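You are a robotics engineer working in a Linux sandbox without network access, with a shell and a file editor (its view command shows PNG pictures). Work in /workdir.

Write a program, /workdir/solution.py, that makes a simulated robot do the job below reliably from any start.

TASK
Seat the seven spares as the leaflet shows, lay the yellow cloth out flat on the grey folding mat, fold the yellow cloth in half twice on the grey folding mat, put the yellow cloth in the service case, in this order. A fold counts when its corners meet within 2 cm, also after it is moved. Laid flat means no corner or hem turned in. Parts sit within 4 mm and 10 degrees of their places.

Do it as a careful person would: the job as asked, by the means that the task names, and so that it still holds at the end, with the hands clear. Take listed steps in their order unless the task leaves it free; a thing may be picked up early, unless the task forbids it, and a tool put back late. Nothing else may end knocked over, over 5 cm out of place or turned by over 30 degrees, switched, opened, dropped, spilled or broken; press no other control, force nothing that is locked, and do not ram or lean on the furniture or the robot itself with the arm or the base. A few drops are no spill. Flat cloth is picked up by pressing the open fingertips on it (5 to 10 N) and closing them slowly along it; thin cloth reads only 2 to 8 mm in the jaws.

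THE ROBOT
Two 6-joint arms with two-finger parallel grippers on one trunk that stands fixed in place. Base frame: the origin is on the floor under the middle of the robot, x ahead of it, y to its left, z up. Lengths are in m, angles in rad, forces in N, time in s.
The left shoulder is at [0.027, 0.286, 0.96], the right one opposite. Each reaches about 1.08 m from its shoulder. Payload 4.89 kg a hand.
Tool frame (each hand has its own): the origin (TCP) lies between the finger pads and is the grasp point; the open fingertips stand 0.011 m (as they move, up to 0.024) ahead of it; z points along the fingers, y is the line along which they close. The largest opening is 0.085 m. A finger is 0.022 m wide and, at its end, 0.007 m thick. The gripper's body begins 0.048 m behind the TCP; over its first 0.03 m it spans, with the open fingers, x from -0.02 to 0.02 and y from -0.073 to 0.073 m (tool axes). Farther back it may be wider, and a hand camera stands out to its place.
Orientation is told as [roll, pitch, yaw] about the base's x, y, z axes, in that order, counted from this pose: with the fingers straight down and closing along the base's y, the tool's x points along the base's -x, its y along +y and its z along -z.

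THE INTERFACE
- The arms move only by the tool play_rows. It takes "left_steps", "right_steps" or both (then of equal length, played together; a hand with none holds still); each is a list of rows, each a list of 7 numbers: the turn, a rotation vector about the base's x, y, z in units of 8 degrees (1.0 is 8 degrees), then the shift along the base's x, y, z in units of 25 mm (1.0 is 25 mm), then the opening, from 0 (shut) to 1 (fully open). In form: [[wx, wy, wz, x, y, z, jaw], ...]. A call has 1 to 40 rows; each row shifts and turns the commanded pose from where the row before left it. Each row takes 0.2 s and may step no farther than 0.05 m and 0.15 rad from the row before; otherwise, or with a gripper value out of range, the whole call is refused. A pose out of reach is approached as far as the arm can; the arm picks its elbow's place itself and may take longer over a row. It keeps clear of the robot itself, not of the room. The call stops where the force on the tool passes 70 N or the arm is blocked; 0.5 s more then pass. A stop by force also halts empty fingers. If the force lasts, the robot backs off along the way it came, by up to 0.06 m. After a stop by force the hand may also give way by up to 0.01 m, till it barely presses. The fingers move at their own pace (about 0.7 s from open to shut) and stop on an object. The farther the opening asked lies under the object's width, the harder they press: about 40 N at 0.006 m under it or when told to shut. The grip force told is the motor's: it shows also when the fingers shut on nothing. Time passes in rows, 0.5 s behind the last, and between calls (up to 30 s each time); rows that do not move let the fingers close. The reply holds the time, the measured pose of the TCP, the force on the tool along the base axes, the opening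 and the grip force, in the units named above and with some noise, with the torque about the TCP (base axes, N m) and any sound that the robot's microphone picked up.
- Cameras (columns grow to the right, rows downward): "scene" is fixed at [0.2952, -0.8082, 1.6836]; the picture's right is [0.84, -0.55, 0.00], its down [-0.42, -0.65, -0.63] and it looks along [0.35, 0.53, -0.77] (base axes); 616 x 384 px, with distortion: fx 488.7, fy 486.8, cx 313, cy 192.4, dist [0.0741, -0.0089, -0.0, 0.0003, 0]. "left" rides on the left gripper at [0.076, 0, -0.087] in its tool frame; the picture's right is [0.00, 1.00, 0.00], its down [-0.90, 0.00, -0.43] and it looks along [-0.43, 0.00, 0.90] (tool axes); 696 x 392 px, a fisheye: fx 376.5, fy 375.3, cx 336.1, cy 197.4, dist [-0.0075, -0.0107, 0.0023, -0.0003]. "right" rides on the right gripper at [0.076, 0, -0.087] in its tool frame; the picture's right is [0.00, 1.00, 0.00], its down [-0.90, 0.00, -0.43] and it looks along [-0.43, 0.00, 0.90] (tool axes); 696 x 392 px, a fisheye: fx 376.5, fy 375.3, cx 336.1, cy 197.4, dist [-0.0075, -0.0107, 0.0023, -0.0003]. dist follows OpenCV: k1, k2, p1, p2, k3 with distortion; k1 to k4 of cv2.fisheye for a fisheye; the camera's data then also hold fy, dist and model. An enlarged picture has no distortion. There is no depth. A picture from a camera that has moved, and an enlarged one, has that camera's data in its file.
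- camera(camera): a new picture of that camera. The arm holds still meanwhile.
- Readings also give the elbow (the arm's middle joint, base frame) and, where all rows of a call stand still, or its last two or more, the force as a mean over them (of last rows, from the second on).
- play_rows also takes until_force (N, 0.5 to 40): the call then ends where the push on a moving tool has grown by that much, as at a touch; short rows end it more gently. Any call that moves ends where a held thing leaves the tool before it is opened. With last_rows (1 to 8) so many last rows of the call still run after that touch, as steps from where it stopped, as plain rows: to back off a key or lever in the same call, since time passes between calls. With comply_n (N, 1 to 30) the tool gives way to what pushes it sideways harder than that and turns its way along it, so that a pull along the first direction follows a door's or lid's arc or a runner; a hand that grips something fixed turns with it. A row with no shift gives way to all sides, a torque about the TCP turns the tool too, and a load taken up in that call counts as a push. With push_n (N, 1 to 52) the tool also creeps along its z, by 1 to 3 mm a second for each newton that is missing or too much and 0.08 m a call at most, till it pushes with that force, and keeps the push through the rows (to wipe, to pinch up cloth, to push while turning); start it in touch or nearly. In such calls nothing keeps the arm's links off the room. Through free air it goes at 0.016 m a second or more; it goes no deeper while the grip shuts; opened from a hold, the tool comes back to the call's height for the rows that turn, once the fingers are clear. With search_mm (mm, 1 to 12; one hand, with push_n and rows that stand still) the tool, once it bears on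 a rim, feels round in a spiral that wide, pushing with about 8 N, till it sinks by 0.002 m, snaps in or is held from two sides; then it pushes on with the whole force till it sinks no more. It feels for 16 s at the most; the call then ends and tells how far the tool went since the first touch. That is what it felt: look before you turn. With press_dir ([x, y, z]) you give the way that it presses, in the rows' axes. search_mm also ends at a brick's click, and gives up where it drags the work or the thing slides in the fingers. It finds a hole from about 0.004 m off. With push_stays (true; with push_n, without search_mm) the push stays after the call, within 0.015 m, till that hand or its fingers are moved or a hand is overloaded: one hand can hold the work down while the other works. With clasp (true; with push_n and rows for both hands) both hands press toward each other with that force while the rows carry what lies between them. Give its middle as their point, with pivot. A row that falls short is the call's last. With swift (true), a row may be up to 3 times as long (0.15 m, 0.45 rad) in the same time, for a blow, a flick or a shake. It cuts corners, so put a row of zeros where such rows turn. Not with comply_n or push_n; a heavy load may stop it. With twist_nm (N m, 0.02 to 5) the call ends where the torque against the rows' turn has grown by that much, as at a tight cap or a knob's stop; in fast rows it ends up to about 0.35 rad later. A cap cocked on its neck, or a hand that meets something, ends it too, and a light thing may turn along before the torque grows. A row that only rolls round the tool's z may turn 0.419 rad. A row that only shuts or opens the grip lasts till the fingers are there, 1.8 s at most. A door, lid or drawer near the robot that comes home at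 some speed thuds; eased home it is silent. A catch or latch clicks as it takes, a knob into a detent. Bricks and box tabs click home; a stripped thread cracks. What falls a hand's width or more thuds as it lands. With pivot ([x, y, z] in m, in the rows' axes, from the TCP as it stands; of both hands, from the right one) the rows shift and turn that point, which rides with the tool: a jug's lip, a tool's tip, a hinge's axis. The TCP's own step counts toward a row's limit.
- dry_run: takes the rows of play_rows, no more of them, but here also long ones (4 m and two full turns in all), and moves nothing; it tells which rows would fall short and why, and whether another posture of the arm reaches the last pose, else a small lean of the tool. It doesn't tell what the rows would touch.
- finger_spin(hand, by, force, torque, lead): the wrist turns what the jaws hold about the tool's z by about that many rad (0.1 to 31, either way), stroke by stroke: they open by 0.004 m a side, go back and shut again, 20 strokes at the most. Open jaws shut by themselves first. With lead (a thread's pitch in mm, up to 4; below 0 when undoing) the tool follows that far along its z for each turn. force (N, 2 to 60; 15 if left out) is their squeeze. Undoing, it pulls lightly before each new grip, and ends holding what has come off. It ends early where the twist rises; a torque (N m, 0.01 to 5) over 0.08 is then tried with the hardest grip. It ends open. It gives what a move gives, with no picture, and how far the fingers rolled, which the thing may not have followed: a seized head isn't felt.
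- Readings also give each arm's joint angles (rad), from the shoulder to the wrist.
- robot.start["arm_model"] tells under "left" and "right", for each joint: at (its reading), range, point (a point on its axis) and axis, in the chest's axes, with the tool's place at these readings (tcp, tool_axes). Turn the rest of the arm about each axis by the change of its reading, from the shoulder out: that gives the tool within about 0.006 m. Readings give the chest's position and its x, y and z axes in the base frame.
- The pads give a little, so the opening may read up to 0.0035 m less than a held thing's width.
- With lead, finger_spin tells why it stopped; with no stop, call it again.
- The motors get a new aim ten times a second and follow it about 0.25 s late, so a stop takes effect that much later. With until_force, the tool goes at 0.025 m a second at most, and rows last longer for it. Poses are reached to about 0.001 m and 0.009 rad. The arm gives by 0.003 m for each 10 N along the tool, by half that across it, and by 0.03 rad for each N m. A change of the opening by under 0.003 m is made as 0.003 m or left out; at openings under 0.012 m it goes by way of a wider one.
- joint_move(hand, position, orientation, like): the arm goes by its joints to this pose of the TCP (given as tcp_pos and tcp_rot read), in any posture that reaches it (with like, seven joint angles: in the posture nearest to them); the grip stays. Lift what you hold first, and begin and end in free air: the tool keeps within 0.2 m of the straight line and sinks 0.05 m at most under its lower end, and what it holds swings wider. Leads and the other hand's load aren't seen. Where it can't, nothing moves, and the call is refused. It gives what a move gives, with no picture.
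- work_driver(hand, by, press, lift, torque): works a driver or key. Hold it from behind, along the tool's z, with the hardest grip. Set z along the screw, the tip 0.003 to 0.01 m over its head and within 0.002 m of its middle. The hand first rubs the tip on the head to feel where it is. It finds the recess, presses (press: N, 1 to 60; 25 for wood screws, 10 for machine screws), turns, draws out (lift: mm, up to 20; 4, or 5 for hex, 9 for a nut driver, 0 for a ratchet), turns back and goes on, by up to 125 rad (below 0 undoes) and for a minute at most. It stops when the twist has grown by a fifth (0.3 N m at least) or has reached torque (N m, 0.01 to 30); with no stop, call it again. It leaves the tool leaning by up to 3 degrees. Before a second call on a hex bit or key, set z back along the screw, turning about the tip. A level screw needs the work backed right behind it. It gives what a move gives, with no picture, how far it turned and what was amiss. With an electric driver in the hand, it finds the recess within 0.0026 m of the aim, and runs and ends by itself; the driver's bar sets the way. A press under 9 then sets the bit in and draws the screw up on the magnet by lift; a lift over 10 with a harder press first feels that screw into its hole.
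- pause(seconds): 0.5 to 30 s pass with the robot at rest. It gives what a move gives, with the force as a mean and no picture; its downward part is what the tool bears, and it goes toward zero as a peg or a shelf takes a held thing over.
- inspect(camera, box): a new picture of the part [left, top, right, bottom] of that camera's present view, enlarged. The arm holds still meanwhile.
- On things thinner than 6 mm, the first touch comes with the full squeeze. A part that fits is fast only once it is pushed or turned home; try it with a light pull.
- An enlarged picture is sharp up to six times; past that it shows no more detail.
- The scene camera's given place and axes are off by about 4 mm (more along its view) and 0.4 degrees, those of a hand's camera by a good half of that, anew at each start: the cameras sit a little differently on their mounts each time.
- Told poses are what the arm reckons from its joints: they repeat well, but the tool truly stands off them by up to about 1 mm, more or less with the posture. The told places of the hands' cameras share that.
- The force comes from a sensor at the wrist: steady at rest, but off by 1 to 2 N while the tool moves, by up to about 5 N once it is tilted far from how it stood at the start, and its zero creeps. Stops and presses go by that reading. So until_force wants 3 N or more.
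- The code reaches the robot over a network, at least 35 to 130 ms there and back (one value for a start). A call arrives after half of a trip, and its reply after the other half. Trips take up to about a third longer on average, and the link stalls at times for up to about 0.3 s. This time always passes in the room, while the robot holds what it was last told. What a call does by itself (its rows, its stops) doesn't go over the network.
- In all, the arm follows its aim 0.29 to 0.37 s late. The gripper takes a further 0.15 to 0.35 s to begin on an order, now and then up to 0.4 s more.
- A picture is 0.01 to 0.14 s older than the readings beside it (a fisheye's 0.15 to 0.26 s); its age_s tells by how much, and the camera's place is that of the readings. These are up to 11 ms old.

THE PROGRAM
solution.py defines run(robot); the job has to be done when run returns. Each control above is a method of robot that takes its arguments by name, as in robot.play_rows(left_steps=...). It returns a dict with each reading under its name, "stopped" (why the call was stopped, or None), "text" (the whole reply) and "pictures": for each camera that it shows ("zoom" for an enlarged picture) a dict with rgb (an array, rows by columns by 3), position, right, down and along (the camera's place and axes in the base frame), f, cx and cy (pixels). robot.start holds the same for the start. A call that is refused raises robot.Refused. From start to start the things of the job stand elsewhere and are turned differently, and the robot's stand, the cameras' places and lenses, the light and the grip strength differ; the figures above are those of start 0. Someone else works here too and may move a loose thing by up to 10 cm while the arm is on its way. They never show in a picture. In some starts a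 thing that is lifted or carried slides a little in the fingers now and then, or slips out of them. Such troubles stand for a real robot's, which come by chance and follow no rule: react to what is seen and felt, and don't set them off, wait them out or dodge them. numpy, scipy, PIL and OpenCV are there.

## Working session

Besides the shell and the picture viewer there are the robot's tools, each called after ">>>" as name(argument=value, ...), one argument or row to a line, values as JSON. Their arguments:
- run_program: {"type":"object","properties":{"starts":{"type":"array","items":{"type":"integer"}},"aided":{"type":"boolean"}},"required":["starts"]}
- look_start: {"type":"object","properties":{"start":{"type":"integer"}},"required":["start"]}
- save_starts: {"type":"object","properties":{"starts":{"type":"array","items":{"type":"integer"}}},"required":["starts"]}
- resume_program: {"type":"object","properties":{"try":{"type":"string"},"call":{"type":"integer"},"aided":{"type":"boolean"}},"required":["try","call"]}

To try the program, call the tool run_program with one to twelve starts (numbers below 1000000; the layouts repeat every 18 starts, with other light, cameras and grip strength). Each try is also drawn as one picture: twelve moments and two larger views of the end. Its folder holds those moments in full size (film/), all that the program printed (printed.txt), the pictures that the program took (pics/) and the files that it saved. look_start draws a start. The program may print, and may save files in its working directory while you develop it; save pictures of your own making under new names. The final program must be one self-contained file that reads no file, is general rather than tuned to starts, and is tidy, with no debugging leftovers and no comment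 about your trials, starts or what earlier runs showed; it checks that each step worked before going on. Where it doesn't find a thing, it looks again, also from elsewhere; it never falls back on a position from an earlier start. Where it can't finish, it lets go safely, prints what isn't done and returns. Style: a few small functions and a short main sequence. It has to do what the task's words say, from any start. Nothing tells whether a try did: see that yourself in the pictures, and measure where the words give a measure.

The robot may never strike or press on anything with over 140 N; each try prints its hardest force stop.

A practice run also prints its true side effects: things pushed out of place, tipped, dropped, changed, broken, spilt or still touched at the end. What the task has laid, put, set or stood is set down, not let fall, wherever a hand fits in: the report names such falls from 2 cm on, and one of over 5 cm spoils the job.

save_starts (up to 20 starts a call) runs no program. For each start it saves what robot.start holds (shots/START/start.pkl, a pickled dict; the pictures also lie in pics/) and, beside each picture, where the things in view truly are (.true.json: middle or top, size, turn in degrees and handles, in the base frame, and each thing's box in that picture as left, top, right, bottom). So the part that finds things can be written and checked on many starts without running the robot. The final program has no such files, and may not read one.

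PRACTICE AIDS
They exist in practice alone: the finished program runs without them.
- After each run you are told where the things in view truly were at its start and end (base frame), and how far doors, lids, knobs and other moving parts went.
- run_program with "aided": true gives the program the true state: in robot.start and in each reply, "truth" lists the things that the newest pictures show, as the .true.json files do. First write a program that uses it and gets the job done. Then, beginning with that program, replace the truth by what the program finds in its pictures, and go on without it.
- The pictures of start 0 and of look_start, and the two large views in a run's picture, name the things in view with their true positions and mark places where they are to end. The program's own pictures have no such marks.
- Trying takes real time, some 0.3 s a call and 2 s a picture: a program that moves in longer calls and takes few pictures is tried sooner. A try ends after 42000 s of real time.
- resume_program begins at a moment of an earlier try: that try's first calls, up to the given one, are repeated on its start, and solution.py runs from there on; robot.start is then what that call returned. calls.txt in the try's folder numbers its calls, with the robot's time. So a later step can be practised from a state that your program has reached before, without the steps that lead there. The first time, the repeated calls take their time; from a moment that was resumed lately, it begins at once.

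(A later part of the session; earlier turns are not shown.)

```bash
cd /workdir; ls; ls src dev; cat build.sh; cat src/a_base.py
```

```text
build.sh
dev
pics
runs
shots
solution.py
src
start0
dev:
cal0.py
cal1.py
col.py
e1.py
e2.py
e3.py
e4.py
e5.py
e6.py
e7.py
e8.py
e9.py
flat1.py
flat2.py
lib0.py
lib1.py
lib2.py
pin.py
prof.py
see.py
sheet.py
sl.py
sp.py
t1.py
t2.py
t3.py
t4.py
t5.py
t6.py
vis0.py

src:
a_base.py
b_see.py
c_spares.py
m_cal.py
m_drop.py
m_spares.py
#!/bin/bash
# usage: build.sh files...   (dev build);  FINAL=1 build.sh files...
cd /workdir/src
if [ -n "$FINAL" ]; then cat "$@" | grep -v '#D$' > ../solution.py; else cat "$@" > ../solution.py; fi
cd ..; python3 -c "import ast;ast.parse(open('solution.py').read())" && wc -l solution.py
"""Pack the service case: seat the seven spares, then flatten the cloth, fold it twice and stow it."""
from collections import namedtuple
from itertools import chain
from types import SimpleNamespace

import cv2
import numpy as np
from scipy.ndimage import gaussian_filter1d
from scipy.optimize import least_squares
from scipy.spatial.transform import Rotation
import pickle, time  #D
T0 = time.time()  #D
np.set_printoptions(precision=4, suppress=True, linewidth=200)  #D
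def log(*a):  #D
    with open('log.txt', 'a') as f: print(*a, file=f)  #D

HANDS = ('left', 'right')
ARM_ROOT = {'left': np.array([0.06, 0.42, 0.96]), 'right': np.array([0.06, -0.42, 0.96])}
OPEN = 0.085
TABLE = 0.74


class Unfinished(Exception):
    """A step of the job could not be done."""


# ---------------------------------------------------------------- geometry

def wrap(angle, period=360):
    return (angle + period / 2) % period - period / 2


def heading(v):
    return np.degrees(np.arctan2(v[1], v[0]))


def along(degrees):
    return np.array([np.cos(np.radians(degrees)), np.sin(np.radians(degrees))])


def norm(v):
    return np.linalg.norm(v, axis=-1)


def unit(v):
    return np.asarray(v, float) / (norm(v) + 1e-12)


def turned(points, degrees):
    c, s = along(degrees)
    return np.asarray(points, float) @ np.array([[c, s], [-s, c]])


def placed(points, pose):
    """Points given in the frame of a thing at pose (x, y, turn), in the base frame."""
    return pose[:2] + turned(points, pose[2])


def local(points, pose):
    """The reverse of placed."""
    return turned(np.asarray(points)[..., :2] - pose[:2], -pose[2])


def axes(yaw, pitch=0, roll=0):
    """Tool axes; pitch swings the fingers forward and roll to the left, as seen at that yaw."""
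    return Rotation.from_euler('xyz', [roll, -pitch, yaw], degrees=True).as_matrix() @ np.diag([-1, 1, -1])


def tip_ahead(opening):
    return np.interp(opening, [0, 0.02, 0.04, 0.06, OPEN], [0.0245, 0.024, 0.022, 0.0185, 0.011])


def reaches(hand, point, yaw, pitch=0, roll=0):
    """Whether the upper arm and forearm can span the way to the wrist in this pose."""
    fingers = axes(yaw, pitch, roll)[:, 2]
    wrist = point - 0.2421 * fingers - ARM_ROOT[hand]
    offset = np.degrees(np.arcsin(min(1, 0.134 / norm(wrist[:2]))))
    ahead = np.r_[along(heading(wrist) + (offset if hand == 'left' else -offset)), 0]
    link = unit(np.cross(fingers, [-ahead[1], ahead[0], 0]))
    span = wrist - 0.1 * link * np.sign(link @ ahead)
    return np.hypot(span @ ahead, span[2]) < 0.797


def lean(hand, point, yaw, level=False):
    """The least (pitch, roll) that brings a point within reach; level keeps both fingertips equally high."""
    way = along(heading(point - ARM_ROOT[hand]) - yaw)
    if level:
        way = np.array([np.sign(way[0]), 0])
    return way * next((tilt for tilt in range(50) if reaches(hand, point, yaw, *way * tilt)), 50)


# ---------------------------------------------------------------- the robot

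class Arms:
    """Moves and looks. A goal holds any of: p (place), by (shift), yaw, tilt (pitch, roll), w (opening)."""

    def __init__(self, robot):
        self.robot, self.reading = robot, robot.start
        if 'left_tcp_pos' not in self.reading: self.reading = robot.pause(seconds=0.5)  #D
        self.jaw = {hand: OPEN for hand in HANDS}
        self.jaw = {h: min(OPEN, self.width(h)) if self.width(h) > 0.012 else 0. for h in HANDS}  #D
        self.lens = {hand: robot.camera(camera=hand)['pictures'][hand] for hand in HANDS}
        self.mount = {hand: np.zeros(6) for hand in HANDS}
        self.n = 2; self.truth = None  #D

    def pos(self, hand):
        return np.array(self.reading[hand + '_tcp_pos'])

    def angles(self, hand):
        roll, pitch, yaw = np.degrees(self.reading[hand + '_tcp_rot'])
        middle = -35 if hand == 'left' else 35
        return np.array([middle + wrap(yaw - middle), -pitch, roll])

    def width(self, hand):
        return self.reading[hand + '_width']

    def say(s, tag, *hs):  #D
        for h in hs: log('%3d %4.0fs(%4.0f) %-8s %-5s p=%s a=%s w=%.4f F=%s g=%.0f' % (s.n, s.reading['clock'], time.time() - T0, tag, h, s.pos(h), s.angles(h).round(), s.width(h), np.array(s.reading[h + '_ft_force']), s.reading[h + '_finger_force']))  #D
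    def thing(s, name):  #D
        return [t for t in s.truth or [] if name in t['name']]  #D
    def rows(self, legs, step):
        """Rows for the legs, each a dict of goals by hand, and where they end."""
        now = {hand: np.r_[self.pos(hand), self.angles(hand), self.jaw[hand]]
               for hand in HANDS if any(hand in leg for leg in legs)}
        rows = {hand: [] for hand in now}
        for leg in legs:
            then = {}
            for hand, old in now.items():
                goal = leg.get(hand, {})
                point = goal.get('p', old[:3]) + np.array(goal.get('by', (0, 0, 0)))
                yaw = goal.get('yaw', old[3])
                tilt = goal.get('tilt', lean(hand, point, yaw) if 'p' in goal else old[4:6])
                then[hand] = np.r_[point, yaw, tilt, goal.get('w', old[6])]
            count = leg.get('n') or int(max(max(norm((then[h] - now[h])[:3]) / leg.get('step', step),
                                                norm((then[h] - now[h])[3:6]) / 7.5) for h in now)) + 1
            for hand in now:
                path = np.linspace(now[hand], then[hand], count + 1)
                for a, b in zip(path, path[1:]):
                    turn = Rotation.from_matrix(axes(*b[3:6]) @ axes(*a[3:6]).T).as_rotvec(degrees=True)
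                    opening = b[6] if 'n' in leg else then[hand][6]
                    rows[hand].append(np.r_[turn / 8, (b - a)[:3] / 0.025, np.clip(opening / OPEN, 0, 1)].tolist())
            now = then
        return rows, now

    def move(self, *legs, step=0.045, **options):
        """Play the legs; tells whether every hand got to its goal."""
        rows, end = self.rows(legs, step)
        for first in range(0, len(next(iter(rows.values()))), 40):
            steps = {hand + '_steps': rows[hand][first:first + 40] for hand in rows}
            self.reading = self.robot.play_rows(**steps, **options)
            self.n += 1  #D
            if self.reading['stopped']:
                if 'as much as was asked' not in self.reading['stopped']: log('  STOPPED', self.n, self.reading['stopped'])  #D
                break
        self.jaw.update({hand: end[hand][6] for hand in end})
        for h in end:  #D
            if norm(end[h][:3] - self.pos(h)) > 0.008 and not options: log('  SHORT', self.n, h, end[h], self.pos(h), self.angles(h), [l for l in self.reading['text'].split('\n') if not l.startswith(('left_', 'right_', 'chest', 'clock'))])  #D
        if 'sound' in self.reading['text'] or 'hear' in self.reading['text']: log('  SOUND', self.n, [l for l in self.reading['text'].split('\n') if 'sound' in l or 'hear' in l])  #D
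        return not self.reading['stopped'] and all(norm(end[hand][:3] - self.pos(hand)) < 0.006 for hand in end)

    def go(self, hand, *goals, **options):
        return self.move(*[{hand: goal} for goal in goals], **options)

    def park(self, hand):
        """Lift a hand and draw it back to its own side."""
        here = self.pos(hand)
        self.go(hand, dict(p=[*here[:2], max(here[2], TABLE + 0.2)]),
                dict(p=[0.38, 0.58 if hand == 'left' else -0.58, TABLE + 0.42], yaw=0))

    def look(self, hand, at=None, radius=None):
        """A still picture from a hand: its whole view, or enlarged round a point."""
        self.reading = self.robot.pause(seconds=0.5)
        if at is None:
            reply = self.robot.camera(camera=hand)
            self.n += 2; self.truth = reply.get('truth')  #D
            return trued(reply['pictures'][hand], self.mount[hand])
        frame = axes(*self.angles(hand))
        right, down, ahead = np.array([[0, 1, 0], [-0.9, 0, -0.43], [-0.43, 0, 0.9]]) @ frame.T
        view = dict(self.lens[hand], position=self.pos(hand) + frame @ [0.076, 0, -0.087],
                    right=right, down=down, along=ahead)
        rim = project(view, [np.add(at, [*radius * along(a), 0]) for a in range(0, 360, 30)])
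        low = np.clip(rim.min(0), 0, [636, 332])
        high = np.clip(rim.max(0), low + 60, [696, 392])
        reply = self.robot.inspect(camera=hand, box=[int(v) for v in (*low, *high)])
        self.n += 2; self.truth = reply.get('truth')  #D
        return trued(reply['pictures']['zoom'], self.mount[hand])

    def view(self, hand, at, radius, height, yaw=0, pitch=0, back=0.03):
        """Bring a hand as nearly over a point as it reaches, height above the table, and look at the point."""
        point = np.r_[at[:2] - along(yaw) * (back + height * np.tan(np.radians(pitch))), TABLE + height]
        while not reaches(hand, point, yaw, *lean(hand, point, yaw).clip(-10, 10) + [pitch, 0]):
            point[:2] -= 0.005 * unit(point[:2] - ARM_ROOT[hand][:2])
        tilt = (pitch, 0) if reaches(hand, point, yaw, pitch) else lean(hand, point, yaw).clip(-10, 10) + [pitch, 0]
        here = self.pos(hand)
        rise = [dict(p=[*here[:2], min(point[2], TABLE + 0.16)])] if here[2] < min(point[2], TABLE + 0.14) - 0.005 else []
        self.go(hand, *rise, dict(p=point, yaw=yaw, tilt=tilt))
        return self.look(hand, at, radius)
```

```bash
cd /workdir; cat src/b_see.py; cat src/m_spares.py
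```

```text
# ---------------------------------------------------------------- pictures

def trued(pic, mount):
    """The picture with its camera's place and axes corrected by mount (a turn and a shift)."""
    frame = np.array([pic['right'], pic['down'], pic['along']]).T
    right, down, ahead = (frame @ Rotation.from_rotvec(mount[:3]).as_matrix()).T
    return dict(pic, right=right, down=down, along=ahead, position=pic['position'] + frame @ mount[3:])


def project(pic, points):
    frame = np.array([pic['right'], pic['down'], pic['along']]).T
    x, y, z = np.moveaxis((np.asarray(points, float) - pic['position']) @ frame, -1, 0)
    if pic.get('model') == 'fisheye':
        r = np.hypot(x, y) + 1e-12
        angle = np.arctan2(r, z)
        scale = angle * np.polyval([*pic['dist'][::-1], 1], angle ** 2) / r
    else:
        scale = 1 / np.maximum(z, 1e-6)
    return np.stack([pic['cx'] + pic['f'] * x * scale, pic['cy'] + pic.get('fy', pic['f']) * y * scale], -1)


def unproject(pic, pixel, z):
    """Where the ray through a pixel of an enlarged picture meets height z."""
    ray = (pixel - [pic['cx'], pic['cy']]) / pic['f'] @ np.array([pic['right'], pic['down']]) + pic['along']
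    return pic['position'] + ray * (z - pic['position'][2]) / ray[2]


def sample(pic, places, z):
    """The colours at a grid of places (x, y) at height z, NaN where unseen."""
    u, v = np.moveaxis(project(pic, np.dstack([places, np.full(places.shape[:2], z)])), -1, 0).astype(np.float32)
    return cv2.remap(pic['rgb'].astype(np.float32), u, v, cv2.INTER_LINEAR, borderValue=(np.nan,) * 3)


def grid(mid, half, px):
    """Places px apart round mid: rows along x, columns along y."""
    n = round(half / px)
    return mid[:2] + np.dstack(np.mgrid[-n:n + 1, -n:n + 1]) * px


def blur(image, sigma):
    return cv2.GaussianBlur(image, (0, 0), sigma)


def paint(image, colour):
    """How surely each pixel has a colour, from 0 to 1."""
    red, green, blue = np.moveaxis(np.log(image + 12), -1, 0)
    a, b = red - green, blue - green
    grey = (0.2 - abs(a), 0.2 - abs(b), (a + b) / 2 + 0.13)
    margins = {'green': (-0.05 - a, -0.04 - b, a + 0.7), 'red': (a - 1.1,), 'blue': (-0.5 - a, b - 0.05),
               'orange': (a - 0.08, 1 - a, -0.35 - b), 'brown': (a - 0.05, -0.25 - b),
               'amber': (a - 0.05, 0.6 - a, -0.85 - b),
               'pale': (0.18 - abs(a), b + 0.45, green - 5), 'grey': grey, 'dark': (*grey, 5.2 - green),
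               'white': ((green - 5.22) / 6, 0.25 - abs(a)), 'black': ((4.5 - np.maximum(red, green)) / 18,)}[colour]
    return np.nan_to_num(np.clip(0.5 + 12 * np.min(margins, 0), 0, 1))


def edges(image):
    """Edge directions as complex numbers of twice their angle, about 1 long on a clear edge."""
    dx, dy = np.nan_to_num(np.gradient(np.atleast_3d(blur(np.log(image + 25), 1)), axis=(0, 1)))
    field = ((dx + 1j * dy) ** 2).sum(-1)
    return field / (2.5 * blur(abs(field), 3) + 0.002)


def foam_only(image):
    """One channel in which the foam's top stands out from both the dark walls and the orange floors of its pockets."""
    shade = image[..., 2:] - 0.55 * image[..., :1]
    return 100 * np.clip(shade / np.median(np.r_[shade[shade > 8], 25]), 0.4, 1.3)


def circle(radius, x=0, y=0):
    """Outlines are given in mm and kept as rows of (x, y, normal) in m."""
    out = along(np.arange(0, 360, 7.5)).T
    return np.c_[([x, y] + radius * out) / 1000, out]


def stroke(a, b):
    dx, dy = unit(np.subtract(b, a))
    count = int(np.clip(norm(np.subtract(b, a)) / 2.5, 2, 14))
    return np.c_[np.linspace(a, b, count + 2)[1:-1] / 1000, np.tile([dy, -dx], (count, 1))]


def box(dx, dy, x=0, y=0):
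    corners = np.array([[dx, dy], [-dx, dy], [-dx, -dy], [dx, -dy]]) + [x, y]
    return np.vstack([stroke(a, b) for a, b in zip(corners, np.roll(corners, -1, 0))])


def match(pics, marks, mid, reach, px, turns=(0,), floor=TABLE):
    """Scores for every turn and place near mid. A mark is (mm above floor, outline, 'edge', 'rim' or colour, weight)."""
    pad = int(max(norm(shape[:, :2]).max() for _, shape, _, _ in marks) / px) + 2
    half = round(reach / px)
    size = 2 * half + 1
    score, seen = np.zeros((len(turns), size, size), np.float32), np.zeros((size, size))
    for pic in pics:
        maps = {z: sample(pic, grid(mid, (half + pad) * px, px), floor + z / 1000) for z in {mark[0] for mark in marks}}
        fields = {}
        for z, shape, cue, weight in marks:
            if (z, cue) not in fields:
                image = foam_only(maps[z]) if cue == 'rim' else maps[z]
                fields[z, cue] = edges(image) if cue in ('edge', 'rim') else paint(image, cue)
            field = fields[z, cue]
            for k, turn in enumerate(turns):
                cells = np.rint(turned(shape[:, :2], turn) / px).astype(int) + pad
                ways = (turned(shape[:, 2:], turn) @ [1, -1j]) ** 2 if np.iscomplexobj(field) else np.ones(len(shape))
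                for (i, j), way in zip(cells, (ways * weight / len(shape)).tolist()):
                    score[k] += (field[i:i + size, j:j + size] * way).real
        seen += ~np.isnan(maps[z][pad:-pad, pad:-pad, 0])
    return score / np.maximum(seen, min(2, len(pics))) / sum(max(mark[3], 0) for mark in marks)


def locate(pics, marks, mid, reach, px, turns=(0,), floor=TABLE):
    """The best score near mid and its pose (x, y, turn)."""
    score = match(pics, marks, mid, reach, px, turns, floor)
    k, i, j = np.unravel_index(score.argmax(), score.shape)
    return score.max(), np.r_[mid[:2] + (np.array([i, j]) - round(reach / px)) * px, turns[k]]


def calibrate(pics, landmarks, pose, px):
    """How a camera truly sits on its hand, from a thing's landmarks (mark, place on it) in several views."""
    sightings = []
    for pic in pics:
        for mark, spot in landmarks:
            score, at = locate([pic], [mark], placed(spot, pose), 50 * px, px, (pose[2],))
            z = TABLE + mark[0] / 1000
            if score > 0.3:
                sightings.append((pic, project(pic, [*at[:2], z]), z, spot))

    def misses(x):
        seen = [unproject(trued(pic, x[:6]), pixel, z)[:2] - placed(spot, x[6:]) for pic, pixel, z, spot in sightings]
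        return np.r_[np.ravel(seen) / 0.0003, x[:3] / 0.004, x[3:6] / 0.0025]

    fit = least_squares(misses, np.r_[np.zeros(6), pose], loss='soft_l1', x_scale='jac')
    log('   calib', len(sightings), np.degrees(fit.x[:3]), fit.x[3:6] * 1000, fit.x[6:], np.median(abs(fit.fun)) * 0.3)  #D
    return fit.x[:6], fit.x[6:]


def run(robot):
    arms = Arms(robot)
    try:
        scene = survey(arms)
        
        while scene.filled < len(POCKETS):
            seat_next(arms, scene)
    except Unfinished as e:
        print('not done:', e)
    except Exception:  #D
        import traceback; log(traceback.format_exc()); print('BUG')  #D
    arms.say('end', 'right')  #D
```

```bash
cd /workdir; cat src/c_spares.py
```

```text
# ---------------------------------------------------------------- finding the mat, the case and the spares

# Per spare, in m: radius, height, width between the pads, height of the fingertips over its foot.
SPARES = {'filter': (0.012, 0.049, 0.024, 0.027), 'grease': (0.020, 0.045, 0.040, 0.024),
          'oil': (0.015, 0.085, 0.030, 0.030), 'shock': (0.010, 0.061, 0.016, 0.034),
          'relay': (0.019, 0.044, 0.028, 0.024), 'cup': (0.015, 0.043, 0.014, 0.026)}
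# Its bands from foot to top, in mm: from, to, radius, colour.
BANDS = {'filter': [(0, 8, 12, 'black'), (8, 41, 11.5, 'amber'), (41, 49, 12, 'black')],
         'grease': [(0, 34, 19.7, 'white'), (34, 45, 20, 'black')],
         'oil': [(0, 20, 15, 'white'), (20, 46, 15, 'red'), (46, 55, 13, 'white'), (61, 70, 8.4, 'red')],
         'shock': [(0, 28, 8, 'black'), (33, 45, 8, 'black'), (55, 61, 6, 'white')],
         'relay': [(0, 7, 14, 'black'), (7, 44, 13.5, 'orange')],
         'cup': [(0, 26, 13.5, 'blue'), (26, 38, 8.3, 'brown')]}
LOOKS = {
    ('filter', 'upright'): [(45, circle(12), 'edge', 2), (49, circle(7), 'dark', 1), (25, circle(9), 'green', -1),
                            (49, circle(17), 'dark', -0.4), (49, circle(4), 'pale', -1)],
    ('grease', 'upright'): [(40, circle(20), 'edge', 1.5), (45, circle(16), 'grey', 1), (45, circle(4), 'pale', 0.5),
                            (20, circle(16), 'green', -1), (45, circle(16), 'pale', -0.7)],
    ('oil', 'upright'): [(48, circle(15), 'edge', 1), (67, circle(8.4), 'edge', 1), (70, circle(6), 'red', 1),
                         (53, circle(12.5), 'pale', 0.6), (20, circle(11), 'green', -1)],
    ('shock', 'upright'): [(58, circle(6), 'edge', 2), (61, circle(3.5), 'pale', 1), (61, circle(9), 'pale', -0.7),
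                           (20, circle(5), 'green', -1), (20, circle(6), 'brown', -1), (20, circle(6), 'blue', -1)],
    ('relay', 'upright'): [(43, box(13.4, 13.4), 'edge', 2), (44, box(10, 10), 'orange', 1),
                           (22, circle(10), 'green', -1), (30, circle(28), 'orange', -0.4)],
    ('cup', 'upright'): [(19, circle(14), 'edge', 1), (43, circle(4.3), 'edge', 0.5), (19, circle(12), 'blue', 1.2),
                         (37, circle(5), 'blue', -0.6), (37, circle(5), 'green', -1)],
    ('grease', 'inverted'): [(42, circle(19.7), 'edge', 2), (45, circle(15), 'pale', 1), (45, circle(5), 'dark', -1)],
    ('relay', 'inverted'): [(42, box(14, 14), 'edge', 2), (44, box(10, 10), 'dark', 1), (44, box(18, 18), 'dark', -1)]}


def lying_looks(name):
    """Marks of a spare on its side, about its middle, with its top toward +x."""
    axis, middle = max(band[2] for band in BANDS[name]), SPARES[name][1] * 500
    marks = []
    for a, b, r, colour in BANDS[name]:
        a, b, top = a - middle, b - middle, axis + 0.95 * r
        sides = [np.vstack([stroke((a, y), (b, y)) for y in (-out, out)]) for out in (r, r + 5)]
        ends = np.vstack([stroke((x, -0.6 * r), (x, 0.6 * r)) for x in (a, b)])
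        marks += [(top if name == 'relay' else axis, sides[0], 'edge', (b - a) / 25), (top, ends, 'edge', 0.7),
                  (top, box(0.35 * (b - a), 0.55 * r, (a + b) / 2), colour, 1), (axis, sides[1], colour, -0.4)]
    return marks


LOOKS.update({(name, 'lying'): lying_looks(name) for name in SPARES})
LOOKS['cup', 'lying'][0] = (14, stroke((-19, -14), (-19, 14)), 'blue', 1)
LOOKS['cup', 'lying'] += [(14, box(17, 18, -8), 'blue', -1)]
LOOKS['grease', 'lying'] += [(38, box(3, 14, 17), 'white', -1), (38, box(14, 12, -6), 'white', 1)]
# The leaflet's order, with each pocket's place on the case (mm) and its outline.
POCKETS = [('filter', (122.5, -62), circle(13.4)), ('grease', (119.5, 0), circle(21.4)),
           ('oil', (122.5, 62), circle(16.4)), ('shock', (64.5, -24), circle(9.4)),
           ('relay', (64.5, 23), box(15.4, 15.4)), ('cup', (66.5, -69), circle(16.4)), ('cup', (66.5, 69), circle(16.4))]
FOAM = [(19, shape + np.r_[spot, 0, 0] / 1000, 'rim', 1) for _, spot, shape in POCKETS]
CASE = [(22, box(152, 96), 'edge', 2), (10, box(70, 70, -59), 'orange', 1),
        (19, stroke((94, -80), (94, 80)), 'dark', 1), (0, box(175, 119), 'orange', -1)]
MAT = [(2, box(178, 178), 'edge', 1), (2, box(165, 165), 'grey', 1), (2, box(165, 165), 'green', -0.5),
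       (0, box(190, 190), 'green', 0.5)]
LEAFLET = [(0, stroke((0, -210), (0, 210)), 'edge', 1), (10, stroke((4, -205), (4, 205)), 'pale', 1),
           (0, stroke((-12, -200), (-12, 200)), 'pale', -0.7), (0, stroke((-12, -200), (-12, 200)), 'green', 0.5),
           *[(10, stroke((4, y - 8), (4, y + 8)), 'pale', 0.2 if abs(y) < 210 else -0.3) for y in (-220, -200, 200, 220)]]
MAT_TOP, CASE_FLOOR, FOAM_TOP = TABLE + 0.002, TABLE + 0.004, TABLE + 0.019
Spare = namedtuple('Spare', 'name pose state floor sure', defaults=('upright', TABLE, True))


def search(arms, hand, marks, name, near=None):
    """Find a large thing from high up, from elsewhere if the first view does not show it."""
    side = 1 if hand == 'left' else -1
    for x, y in (0.42, 0.25), (0.6, 0.2), (0.5, 0.45), (0.55, 0.02):
        arms.go(hand, dict(p=[x, side * y, TABLE + 0.46], yaw=0))
        mid, reach = (np.array([x + 0.2, side * y]), 0.45) if near is None else (near, 0.2)
        score, pose = locate([arms.look(hand)], marks, mid, reach, 0.003, range(-30, 31, 3))
        log('   search', name, score, pose)  #D
        if score > 0.6:
            return pose
    raise Unfinished(f'the {name} was not found')


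def find_mat(arms):
    """Find the mat and calibrate the left camera on its corners."""
    mat = search(arms, 'left', MAT, 'folding mat')
    pics = [arms.view('left', np.r_[mat[:2], MAT_TOP], 0.27, height, yaw, back=0.06)
            for height, yaw in ((0.36, 0), (0.36, 90), (0.22, 90), (0.22, -90), (0.36, -90))]
    _, mat = locate(pics, MAT[:1], mat, 0.015, 0.001, mat[2] + np.arange(-3, 3.1, 0.5))
    corners = [((2, np.vstack([stroke((-15 * a, 0), (-70 * a, 0)), stroke((0, -15 * b), (0, -70 * b))]), 'edge', 1),
                0.1775 * np.array([a, b])) for a in (1, -1) for b in (1, -1)]
    arms.mount['left'], mat = calibrate(pics, corners, mat, 0.0004)
    log('   mat', mat, [t['top'] for t in arms.thing('mat')])  #D
    return mat


def pocket(k, case):
    return np.r_[placed(np.divide(POCKETS[k][1], 1000), case), case[2]]


def foam_view(arms, case, height=0.17, yaw=0):
    return arms.view('right', np.r_[placed([0.094, 0], case), FOAM_TOP], 0.12, height, yaw, back=0)


def sight_case(pic, case, filled=0):
    """The case's pose from its rim and empty pockets, or None if they are not about where they were."""
    marks = FOAM[filled:] + [(24, box(152, 96), 'edge', 1)]
    score, rough = locate([pic], marks, case, 0.03, 0.0008, case[2] + np.arange(-6, 6.1, 1))
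    _, pose = locate([pic], marks, rough, 0.003, 0.00025, rough[2] + np.arange(-1.2, 1.3, 0.2))
    log('   case', round(score, 2), pose)  #D
    return pose if score > 0.4 else None


def find_case(arms, filled=0, case=None):
    """The case's pose; it is searched for if it is not where it last stood."""
    for yaw in 0, -90, 90, 0:
        rough = search(arms, 'right', CASE, 'service case') if case is None else case
        case = sight_case(foam_view(arms, rough, yaw=yaw), rough, filled)
        if case is not None:
            return case
    raise Unfinished('the pockets of the case were not found')


def calibrate_on_case(arms, case):
    pics = [foam_view(arms, case, height, yaw) for height, yaw in ((0.14, 0), (0.14, -90), (0.28, -90), (0.28, 90), (0.14, 90))]
    landmarks = [((19, shape, 'rim', 1), np.divide(spot, 1000)) for _, spot, shape in POCKETS]
    arms.mount['right'], case = calibrate(pics, landmarks, case, 0.0002)
    return case


def floor_at(places, scene):
    """The height of what a spare would lie on."""
    x, y = np.moveaxis(local(places, scene.case), -1, 0)
    in_case, on_mat = (abs(x) < 0.152) & (abs(y) < 0.096), abs(local(places, scene.mat)).max(-1) < 0.178
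    return np.select([in_case & (x > 0.035), in_case, on_mat], [FOAM_TOP, CASE_FLOOR, MAT_TOP], TABLE)


def off_limits(places, scene):
    """Where no loose spare can be: the leaflet, which has pictures of them, and the pockets already filled."""
    x, y = np.moveaxis(local(places, scene.leaflet), -1, 0)
    filled = [norm(places - pocket(k, scene.case)[:2]) < 0.012 for k in range(scene.filled)]
    return np.any([(x > -0.008) & (abs(y) < 0.228 + np.clip(x, 0, 0.06)), *filled], 0)


def turns_of(name, state, step):
    return np.arange(0, 360 if state == 'lying' else 90 if name == 'relay' else 1, step)


def spot_spares(arms, scene, mid, names, fallen=False):
    """Likely places of the named spares, best first, from three views round mid; fallen also seeks toppled ones."""
    pics = [arms.view('right', np.r_[mid + [dx, dy], TABLE], 0.27, 0.38, yaw, 5)
            for dx, dy, yaw in ((0.04, 0.05, 55), (-0.04, 0, 0), (0.04, -0.02, -55))]
    pickle.dump((pics, mid, scene.case, names, arms.truth), open('fs_%03d.pkl' % arms.n, 'wb'))  #D
    half, px = (0.27, 0.0015) if fallen else (0.36, 0.0012)
    places = grid(mid, half, px)
    floors = floor_at(places, scene)
    on_table = match(pics, [(0, circle(30), 'green', 1)], mid, half, px)[0] > 0.3
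    free = (on_table | fallen & (floors > TABLE)) & ~off_limits(places, scene)
    scores = {name: np.max([match(pics, marks, mid, half, px, turns_of(*kind, 15), floor).max(0) * (abs(floors - floor) < 0.01)
                            for kind, marks in LOOKS.items() if kind[0] == name and (fallen or kind[1] == 'upright')
                            for floor in (TABLE, FOAM_TOP)[:1 + fallen]], 0) for name in set(names)}
    found, names = [], list(names)
    while names:
        name = max(names, key=lambda name: (scores[name] * free).max())
        best = np.unravel_index((scores[name] * free).argmax(), free.shape)
        log('   spare', name, scores[name][best].round(2), places[best])  #D
        if (scores[name] * free)[best] > (0.3 if fallen else 0.4):
            found.append(Spare(name, np.r_[places[best], 0]))
            free &= norm(places - places[best]) > 0.025
        names.remove(name)
    return found


def filter_heading(pics, pose, floor):
    """Where a lying filter's top points: only at its foot a groove dims the end of the yellow paper."""
    strip = placed(np.dstack(np.meshgrid(np.arange(-0.021, 0.021, 0.0001), np.linspace(-0.003, 0.003, 20))), pose)
    vote = 0
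    for pic in pics:
        yellow = np.nan_to_num(sample(pic, strip, floor + 0.0235).mean(0) @ [1, 0, -1])
        paper = yellow[yellow >= 0.3 * np.median(yellow)]
        vote += paper[-10:-2].mean() / paper[-30:-15].mean() - paper[2:10].mean() / paper[15:30].mean()
    log('   filter vote', vote)  #D
    return pose[2] + 180 * (vote < 0)


def examine(arms, scene, name, at):
    """The named spare near a point, exactly, from two close views; None if it is not there."""
    for _ in range(2):
        pics = [arms.view('right', np.r_[at[:2], TABLE + 0.03], 0.075, 0.17, yaw, back=0) for yaw in (-50, 50)]
        under = float(floor_at(at[:2], scene))
        fits = [(*locate(pics, marks, at, 0.03, 0.001, turns_of(*kind, 10), floor), kind, floor) for kind, marks in LOOKS.items()
                for floor in {under, min(under, CASE_FLOOR) if kind[1] == 'upright' else under}]
        score, pose, kind, floor = max(fits, key=lambda fit: fit[0] + 0.12 * (fit[2][0] == name))
        log('   examine', arms.n, name, pose, floor, ['%s %s %.2f' % (*f[2], f[0]) for f in sorted(fits, key=lambda f: -f[0])[:3]], [((t['centre'][:2] - pose[:2]) * 1000, t['tilt']) for t in arms.thing(name) if norm(t['centre'][:2] - pose[:2]) < 0.04])  #D
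        if kind[0] != name or score < 0.4 or off_limits(pose[:2], scene):
            return None
        if norm(pose[:2] - at[:2]) < 0.015 and floor_at(pose[:2], scene) == under:
            break
        at = pose
    turns = pose[2] + np.arange(-7.5, 7.6, 1.5) if len(turns_of(*kind, 10)) > 1 else (0,)
    _, pose = locate(pics, LOOKS[kind], pose, 0.002, 0.00025, turns, floor)
    if kind[1] != 'upright': pickle.dump((pics, name, kind, pose, floor, arms.truth), open('ex_%03d.pkl' % arms.n, 'wb'))  #D
    if kind == ('filter', 'lying'):
        pose[2] = filter_heading(pics, pose, floor)
    return Spare(name, pose, kind[1], floor, score > 0.55 or floor == TABLE)


def tries_at(at, failures):
    return sum(norm(at[:2] - failure[:2]) < 0.008 for failure in failures)


def find_spare(arms, scene, name, guesses, failures):
    """A spare at a guessed place or wherever it has got to, but not where three attempts have failed."""
    areas = [guess[:2] for guess in guesses[:1]]
    areas += list(placed([[0.03, -0.23], [0.03, 0.1], [0.03, -0.5], [0.28, -0.3], [0.03, 0.4]], scene.case))
    wider = (spare.pose for mid in areas for spare in spot_spares(arms, scene, mid, [name] * 4, fallen=True))
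    for at in chain(guesses, wider):
        spare = tries_at(at, failures) < 3 and examine(arms, scene, name, at)
        if spare and tries_at(spare.pose, failures) < 3:
            return spare
    raise Unfinished(f'the {name} was not found')


# ---------------------------------------------------------------- seating the spares

DROP = []  #D
def grip_height(name, floor):
    return floor + SPARES[name][3] + tip_ahead(SPARES[name][2])


def obstacles(scene):
    """Points (x, y, z) on the case's walls, the leaflet and the other spares."""
    walls = [np.linspace((x, -0.094), (x, 0.094), 40) for x in (-0.15, 0.035, 0.15)]
    walls += [np.linspace((-0.15, y), (0.15, y), 60) for y in (-0.094, 0.094)]
    points = [(*at, TABLE + 0.024) for at in placed(np.vstack(walls), scene.case)]
    points += [(*placed([0.36 * z, y], scene.leaflet), TABLE + z) for z in (0.03, 0.08, 0.14) for y in np.linspace(-0.22, 0.22, 45)]
    seated = [Spare(POCKETS[k][0], pocket(k, scene.case), floor=CASE_FLOOR) for k in range(scene.filled)]
    for name, pose, _, floor, _ in scene.loose + seated:
        radius, height = SPARES[name][:2]
        for r, z in (radius, min(height, 0.024 if name == 'cup' else 0.058)), (0.008, height):
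            points += [(*pose[:2] + r * along(a), floor + z) for a in range(0, 360, 20)]
    return np.array(points)


def clearance(at, yaw, opening, tips, scene):
    """The least room round the open hand with its fingertips at height tips, up to 2 cm."""
    points = obstacles(scene)
    points = points[points[:, 2] > tips]
    x, y = abs(local(points, np.r_[at[:2], yaw])).T
    up = points[:, 2] - tips
    out = np.minimum(0.073, opening / 2 + np.interp(up, [0, 0.02, 0.04, 0.06], [0.008, 0.011, 0.026, 0.05]))
    return np.maximum(x - np.interp(up, [0.025, 0.04], [0.012, 0.02]), y - out).min(initial=0.02)


def best_yaw(spare, gap, scene):
    """The hand's yaw with the most room round a standing spare."""
    _, _, width, tips = SPARES[spare.name]
    yaws = wrap(spare.pose[2], 90) + np.array([-90, 0, 90]) if spare.name == 'relay' else np.arange(-90, 91, 10)
    return max(yaws[abs(yaws) < 105],
               key=lambda yaw: clearance(spare.pose, yaw, width + gap, spare.floor + tips - 0.003, scene) - 2e-5 * abs(yaw))


def holds(arms, name):
    return abs(arms.width('right') - SPARES[name][2]) < 0.0045


def let_go(arms, gap=0.01):
    arms.go('right', dict(w=min(OPEN, arms.width('right') + gap)))
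    arms.go('right', dict(by=[0, 0, 0.09]), step=0.02)


def lower(arms, at, z, **goal):
    """Lower the right hand until it feels something; gives how far over z that is."""
    arms.go('right', dict(p=[*at, z - 0.011], **goal), step=0.002, until_force=4)
    return arms.pos('right')[2] - z


def pick(arms, spare, scene):
    """Grip a standing spare, checking on the way down that it is still there; tells whether it is in the hand."""
    name, pose, _, floor, _ = spare
    _, height, width, _ = SPARES[name]
    arms.go('right', dict(p=[*pose[:2], TABLE + 0.15], yaw=best_yaw(spare, 0.018, scene), w=width + 0.018),
            dict(p=[*pose[:2], floor + min(height, 0.055) + 0.03]), step=0.03)
    pic = arms.look('right', np.r_[pose[:2], floor + 0.04], 0.04)
    still_there, _ = locate([pic], LOOKS[name, 'upright'], pose, 0.004, 0.0004, (pose[2],), floor)
    log('   still %.2f' % still_there)  #D
    if still_there > 0.15 and arms.go('right', dict(p=[*pose[:2], grip_height(name, floor)]), step=0.005, until_force=5):
        arms.go('right', dict(w=width - 0.012))
        arms.say('grip', 'right')  #D
        if holds(arms, name):
            return True
    let_go(arms)
    return False


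def carry(arms, to, yaw, scene, radius, below):
    """Carry a spare that ends below under the hand over a point, as low as may be; tells whether it is still held."""
    start, points, width = arms.pos('right')[:2], obstacles(scene), arms.width('right')

    def needed(via):
        path = np.vstack([np.linspace(start, via, 40), np.linspace(via, to, 40)])
        gap = norm(points[:, None, :2] - path).min(1)
        return max([TABLE + 0.024 + below, *points[gap < radius + 0.006, 2] + below,
                    *points[gap < width / 2 + 0.03, 2] + tip_ahead(width)]) + 0.012

    via = min([(start + to) / 2 + r * along(a) for r in (0, 0.04, 0.08) for a in range(90, 271, 45)], key=needed)
    z = needed(via)
    log('   carry foot %.3f' % (z - below - TABLE), via - (start + to) / 2)  #D
    for goal in dict(p=[*start, z]), dict(p=[*via, z], yaw=yaw), dict(p=[*to, z]):
        if not arms.go('right', goal, step=0.022) and arms.reading['stopped'] or arms.width('right') < arms.jaw['right'] + 0.004:
            arms.say('LOST', 'right')  #D
            return False
        if DROP and scene.filled not in DROP and np.random.default_rng(arms.n + int(start[0] * 1e5)).random() < (0.3 if goal['p'][0] == start[0] else 1):  #D
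            DROP.append(scene.filled); arms.go('right', dict(by=[*(to - via) * 0.6 * (arms.n % 3 > 0) * ('yaw' in goal), 0.005], tilt=(25, 10))); arms.go('right', dict(w=0.07)); arms.go('right', dict(by=[0, 0, 0.03], tilt=(0, 0))); return False  #D
    return True


def load(arms):
    """The force and torque on the right hand, at rest."""
    readings = [arms.robot.pause(seconds=0.5) for _ in range(2)]
    arms.n += 2  #D
    return np.mean([[r['right_mean force'], r['right_wrist_torque']] for r in readings], 0)


def insert(arms, name, at):
    """Lower the held spare into its pocket. Where it lands on the rim, the wrist's torque tells on which side."""
    z = grip_height(name, CASE_FLOOR)
    spots = at + np.array([r * along(a) for r, n in ((0, 1), (0.0017, 6), (0.0034, 12)) for a in np.arange(n) * 360 / n])
    odds = -norm(spots - at) / 0.002
    for _ in range(5):
        spot = spots[odds.argmax()]
        arms.go('right', dict(p=[*spot, z + 0.024]), step=0.015)
        free = load(arms)
        high = lower(arms, spot, z)
        arms.say('down %.1f' % (high * 1000), 'right')  #D
        if high > 0.003 and holds(arms, name):
            arms.move({'right': {}, 'n': 6}, push_n=7, push_stays=True)
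            force, torque = load(arms) - free
            contact = (np.array([-torque[1], torque[0]]) - (z - CASE_FLOOR) * force[:2]) / max(force[2], 5)
            arms.say('push %.1f' % ((arms.pos('right')[2] - z) * 1000), 'right'); log('     lever', contact * 1000)  #D
            if name == 'filter' or norm(contact) < 0.004:
                arms.move({'right': {}, 'n': 6}, push_n=25)
                arms.say('firm %.1f' % ((arms.pos('right')[2] - z) * 1000), 'right')  #D
            odds -= 10 * (norm(spots - spot) < 0.001) + (spots - spot) @ contact / (norm(spots - spot) + 0.001) / 0.005
        if not holds(arms, name) or arms.pos('right')[2] - z < 0.0095:
            return holds(arms, name)
    return False


def press_home(arms, name, at):
    """Press a spare to the floor of its pocket with the shut fingers; tells whether its top ends at the right height."""
    z = CASE_FLOOR + SPARES[name][1] + tip_ahead(0)
    arms.go('right', dict(p=[*at, z + 0.035], w=0), dict(p=[*at, z + 0.016]), step=0.015)
    high = lower(arms, at, z)
    for force in 20, 35, 50:
        arms.say('top %.1f' % (high * 1000), 'right')  #D
        if high > 0.0015:
            arms.move({'right': {}, 'n': 8}, push_n=force)
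            arms.go('right', dict(p=[*at, z + high + 0.003]))
            high = lower(arms, at, z)
        else: break  #D
    arms.go('right', dict(by=[0, 0, 0.06]), step=0.02)
    return -0.008 < high < 0.003


def seat(arms, spare, scene):
    """Bring a standing spare into the next pocket; tells whether it sits. If it will not go in, it is put back."""
    name, target = spare.name, pocket(scene.filled, scene.case)
    if norm(spare.pose[:2] - target[:2]) < 0.003 and spare.floor == CASE_FLOOR:
        return press_home(arms, name, target[:2])
    if not pick(arms, spare, scene):
        return False
    home_yaw, yaw = arms.angles('right')[0], best_yaw(Spare(name, target, floor=CASE_FLOOR), 0.01, scene)
    size = SPARES[name][0], grip_height(name, 0)
    inserted = carry(arms, target[:2], yaw, scene, *size) and insert(arms, name, target[:2])
    if not inserted and holds(arms, name) and carry(arms, spare.pose[:2], home_yaw, scene, *size):
        lower(arms, spare.pose[:2], grip_height(name, spare.floor))
    let_go(arms)
    return inserted and press_home(arms, name, target[:2])


def fetch(arms, spare, scene, bench, tries):
    """Lay a fallen spare along the bench, a free spot of the mat; tells whether the grip found it."""
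    name, pose, state, floor, _ = spare
    height, across = SPARES[name][1], max(band[2] for band in BANDS[name]) / 500
    tips = floor + (0.003 if state == 'lying' else height - 0.018)
    grips = [(placed([x * height, 0], pose), 0, across + 0.014) for x in (0, -0.2, 0.2, -0.45, 0.45)]
    if height < 0.07:
        length = height if state == 'lying' else across
        grips[3:3] = [(placed([0, y], pose), 90, length + 0.014) for y in (0, -0.008, 0.008)]
    grips.sort(key=lambda grip: -min(0.002, clearance(grip[0], pose[2] + grip[1], grip[2], tips + 0.003, scene)))
    at, turn, opening = grips[2 * tries]
    arms.go('right', dict(p=[*at, TABLE + 0.15], yaw=wrap(pose[2] + turn + 25, 180) - 25, w=opening), dict(p=[*at, tips + 0.06]))
    arms.go('right', dict(p=[*at, tips + tip_ahead(opening - 0.02)]), step=0.004, until_force=5)
    z = arms.pos('right')[2] - floor
    arms.go('right', dict(w=0))
    arms.say('fetch', 'right')  #D
    gripped = arms.width('right') > 0.006
    if gripped and carry(arms, bench[:2], bench[2] + turn, scene, height / 2 + norm(at - pose[:2]), z):
        arms.go('right', dict(p=[*bench[:2], MAT_TOP + z + 0.02]), step=0.02)
        lower(arms, bench[:2], MAT_TOP + z)
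    let_go(arms, 0.016)
    return gripped


def roll_over(arms, spare, yaw):
    """Turn a spare on the bench by a quarter turn: an inverted one onto its side, a lying one onto its foot."""
    name, pose, state, _, _ = spare
    radius, height, _, _ = SPARES[name]
    if state == 'lying':
        yaw, ahead, before, after = 35 + wrap(pose[2] - 35), 0.034 - height / 2, max(0.026, radius + 0.008), 0.034
    else:
        ahead, before, after = 0.012, 0.036, radius + 0.012
    at = placed([ahead, 0], np.r_[pose[:2], yaw])
    arms.go('right', dict(p=[*at, TABLE + 0.12], yaw=yaw, w=2 * radius + 0.02), dict(tilt=(-50, 0)),
            dict(p=[*at, MAT_TOP + before + 0.04], tilt=(-50, 0)))
    arms.go('right', dict(p=[*at, MAT_TOP + before], tilt=(-50, 0)), step=0.004, until_force=5)
    arms.go('right', dict(w=0))
    arms.say('roll', 'right')  #D
    arms.go('right', dict(by=[0, 0, 0.025]), dict(p=[*at, MAT_TOP + after + 0.018], tilt=(40, 0)), step=0.015)
    lower(arms, at, MAT_TOP + after, tilt=(40, 0))
    arms.say('rolled', 'right')  #D
    let_go(arms, 0.03)
    arms.go('right', dict(p=[*at, TABLE + 0.15]))


def seat_next(arms, scene):
    """Seat the leaflet's next spare; if it has fallen over, it is first stood up on the mat."""
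    names = [name for name, _, _ in POCKETS[scene.filled:]]
    bench = placed([-0.07, -0.055], scene.mat)
    bench = np.r_[bench, heading(bench - ARM_ROOT['right'][:2]) - 95]
    guesses, failures, stale = [], [], all(other.name != names[0] for other in scene.loose)
    for attempt in range(18):
        if stale:
            scene.loose, stale = spot_spares(arms, scene, placed([0.03, -0.23], scene.case), names), False
        spare = find_spare(arms, scene, names[0], guesses + [other.pose for other in scene.loose if other.name == names[0]], failures)
        scene.loose = [other for other in scene.loose if norm(other.pose[:2] - spare.pose[:2]) > 0.02]
        period = 180 if spare.state == 'lying' else 90 if spare.name == 'relay' else 1
        if spare.state == 'upright':
            sits = seat(arms, spare, scene)
            log('SEAT', scene.filled, spare.name, attempt, sits)  #D
            guesses, stale, scene.filled = [arms.pos('right')], True, scene.filled + sits
            scene.case = find_case(arms, scene.filled, scene.case)
            if sits:
                return
            failures += [spare.pose] * (1 if spare.sure else 2)
            continue
        if norm(spare.pose[:2] - bench[:2]) < 0.04 and abs(wrap(spare.pose[2] - bench[2], period)) < 11:
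            roll_over(arms, spare, bench[2])
        elif not fetch(arms, spare, scene, bench, tries_at(spare.pose, failures)):
            failures += [spare.pose] * (1 if spare.sure else 2)
        guesses = [arms.pos('right')]
    raise Unfinished(f'the {names[0]} could not be seated')


def survey(arms):
    """Find the mat, the leaflet and the case, and calibrate both hand cameras on them."""
    arms.move({hand: dict(by=[0, 0, TABLE + 0.46 - arms.pos(hand)[2]]) for hand in HANDS})
    arms.park('right')
    mat = find_mat(arms)
    arms.park('left')
    case = calibrate_on_case(arms, find_case(arms))
    leaflet = search(arms, 'right', LEAFLET, 'leaflet', placed([0.36, 0.03], case))
    return SimpleNamespace(mat=mat, leaflet=leaflet, case=case, loose=[], filled=0)
```

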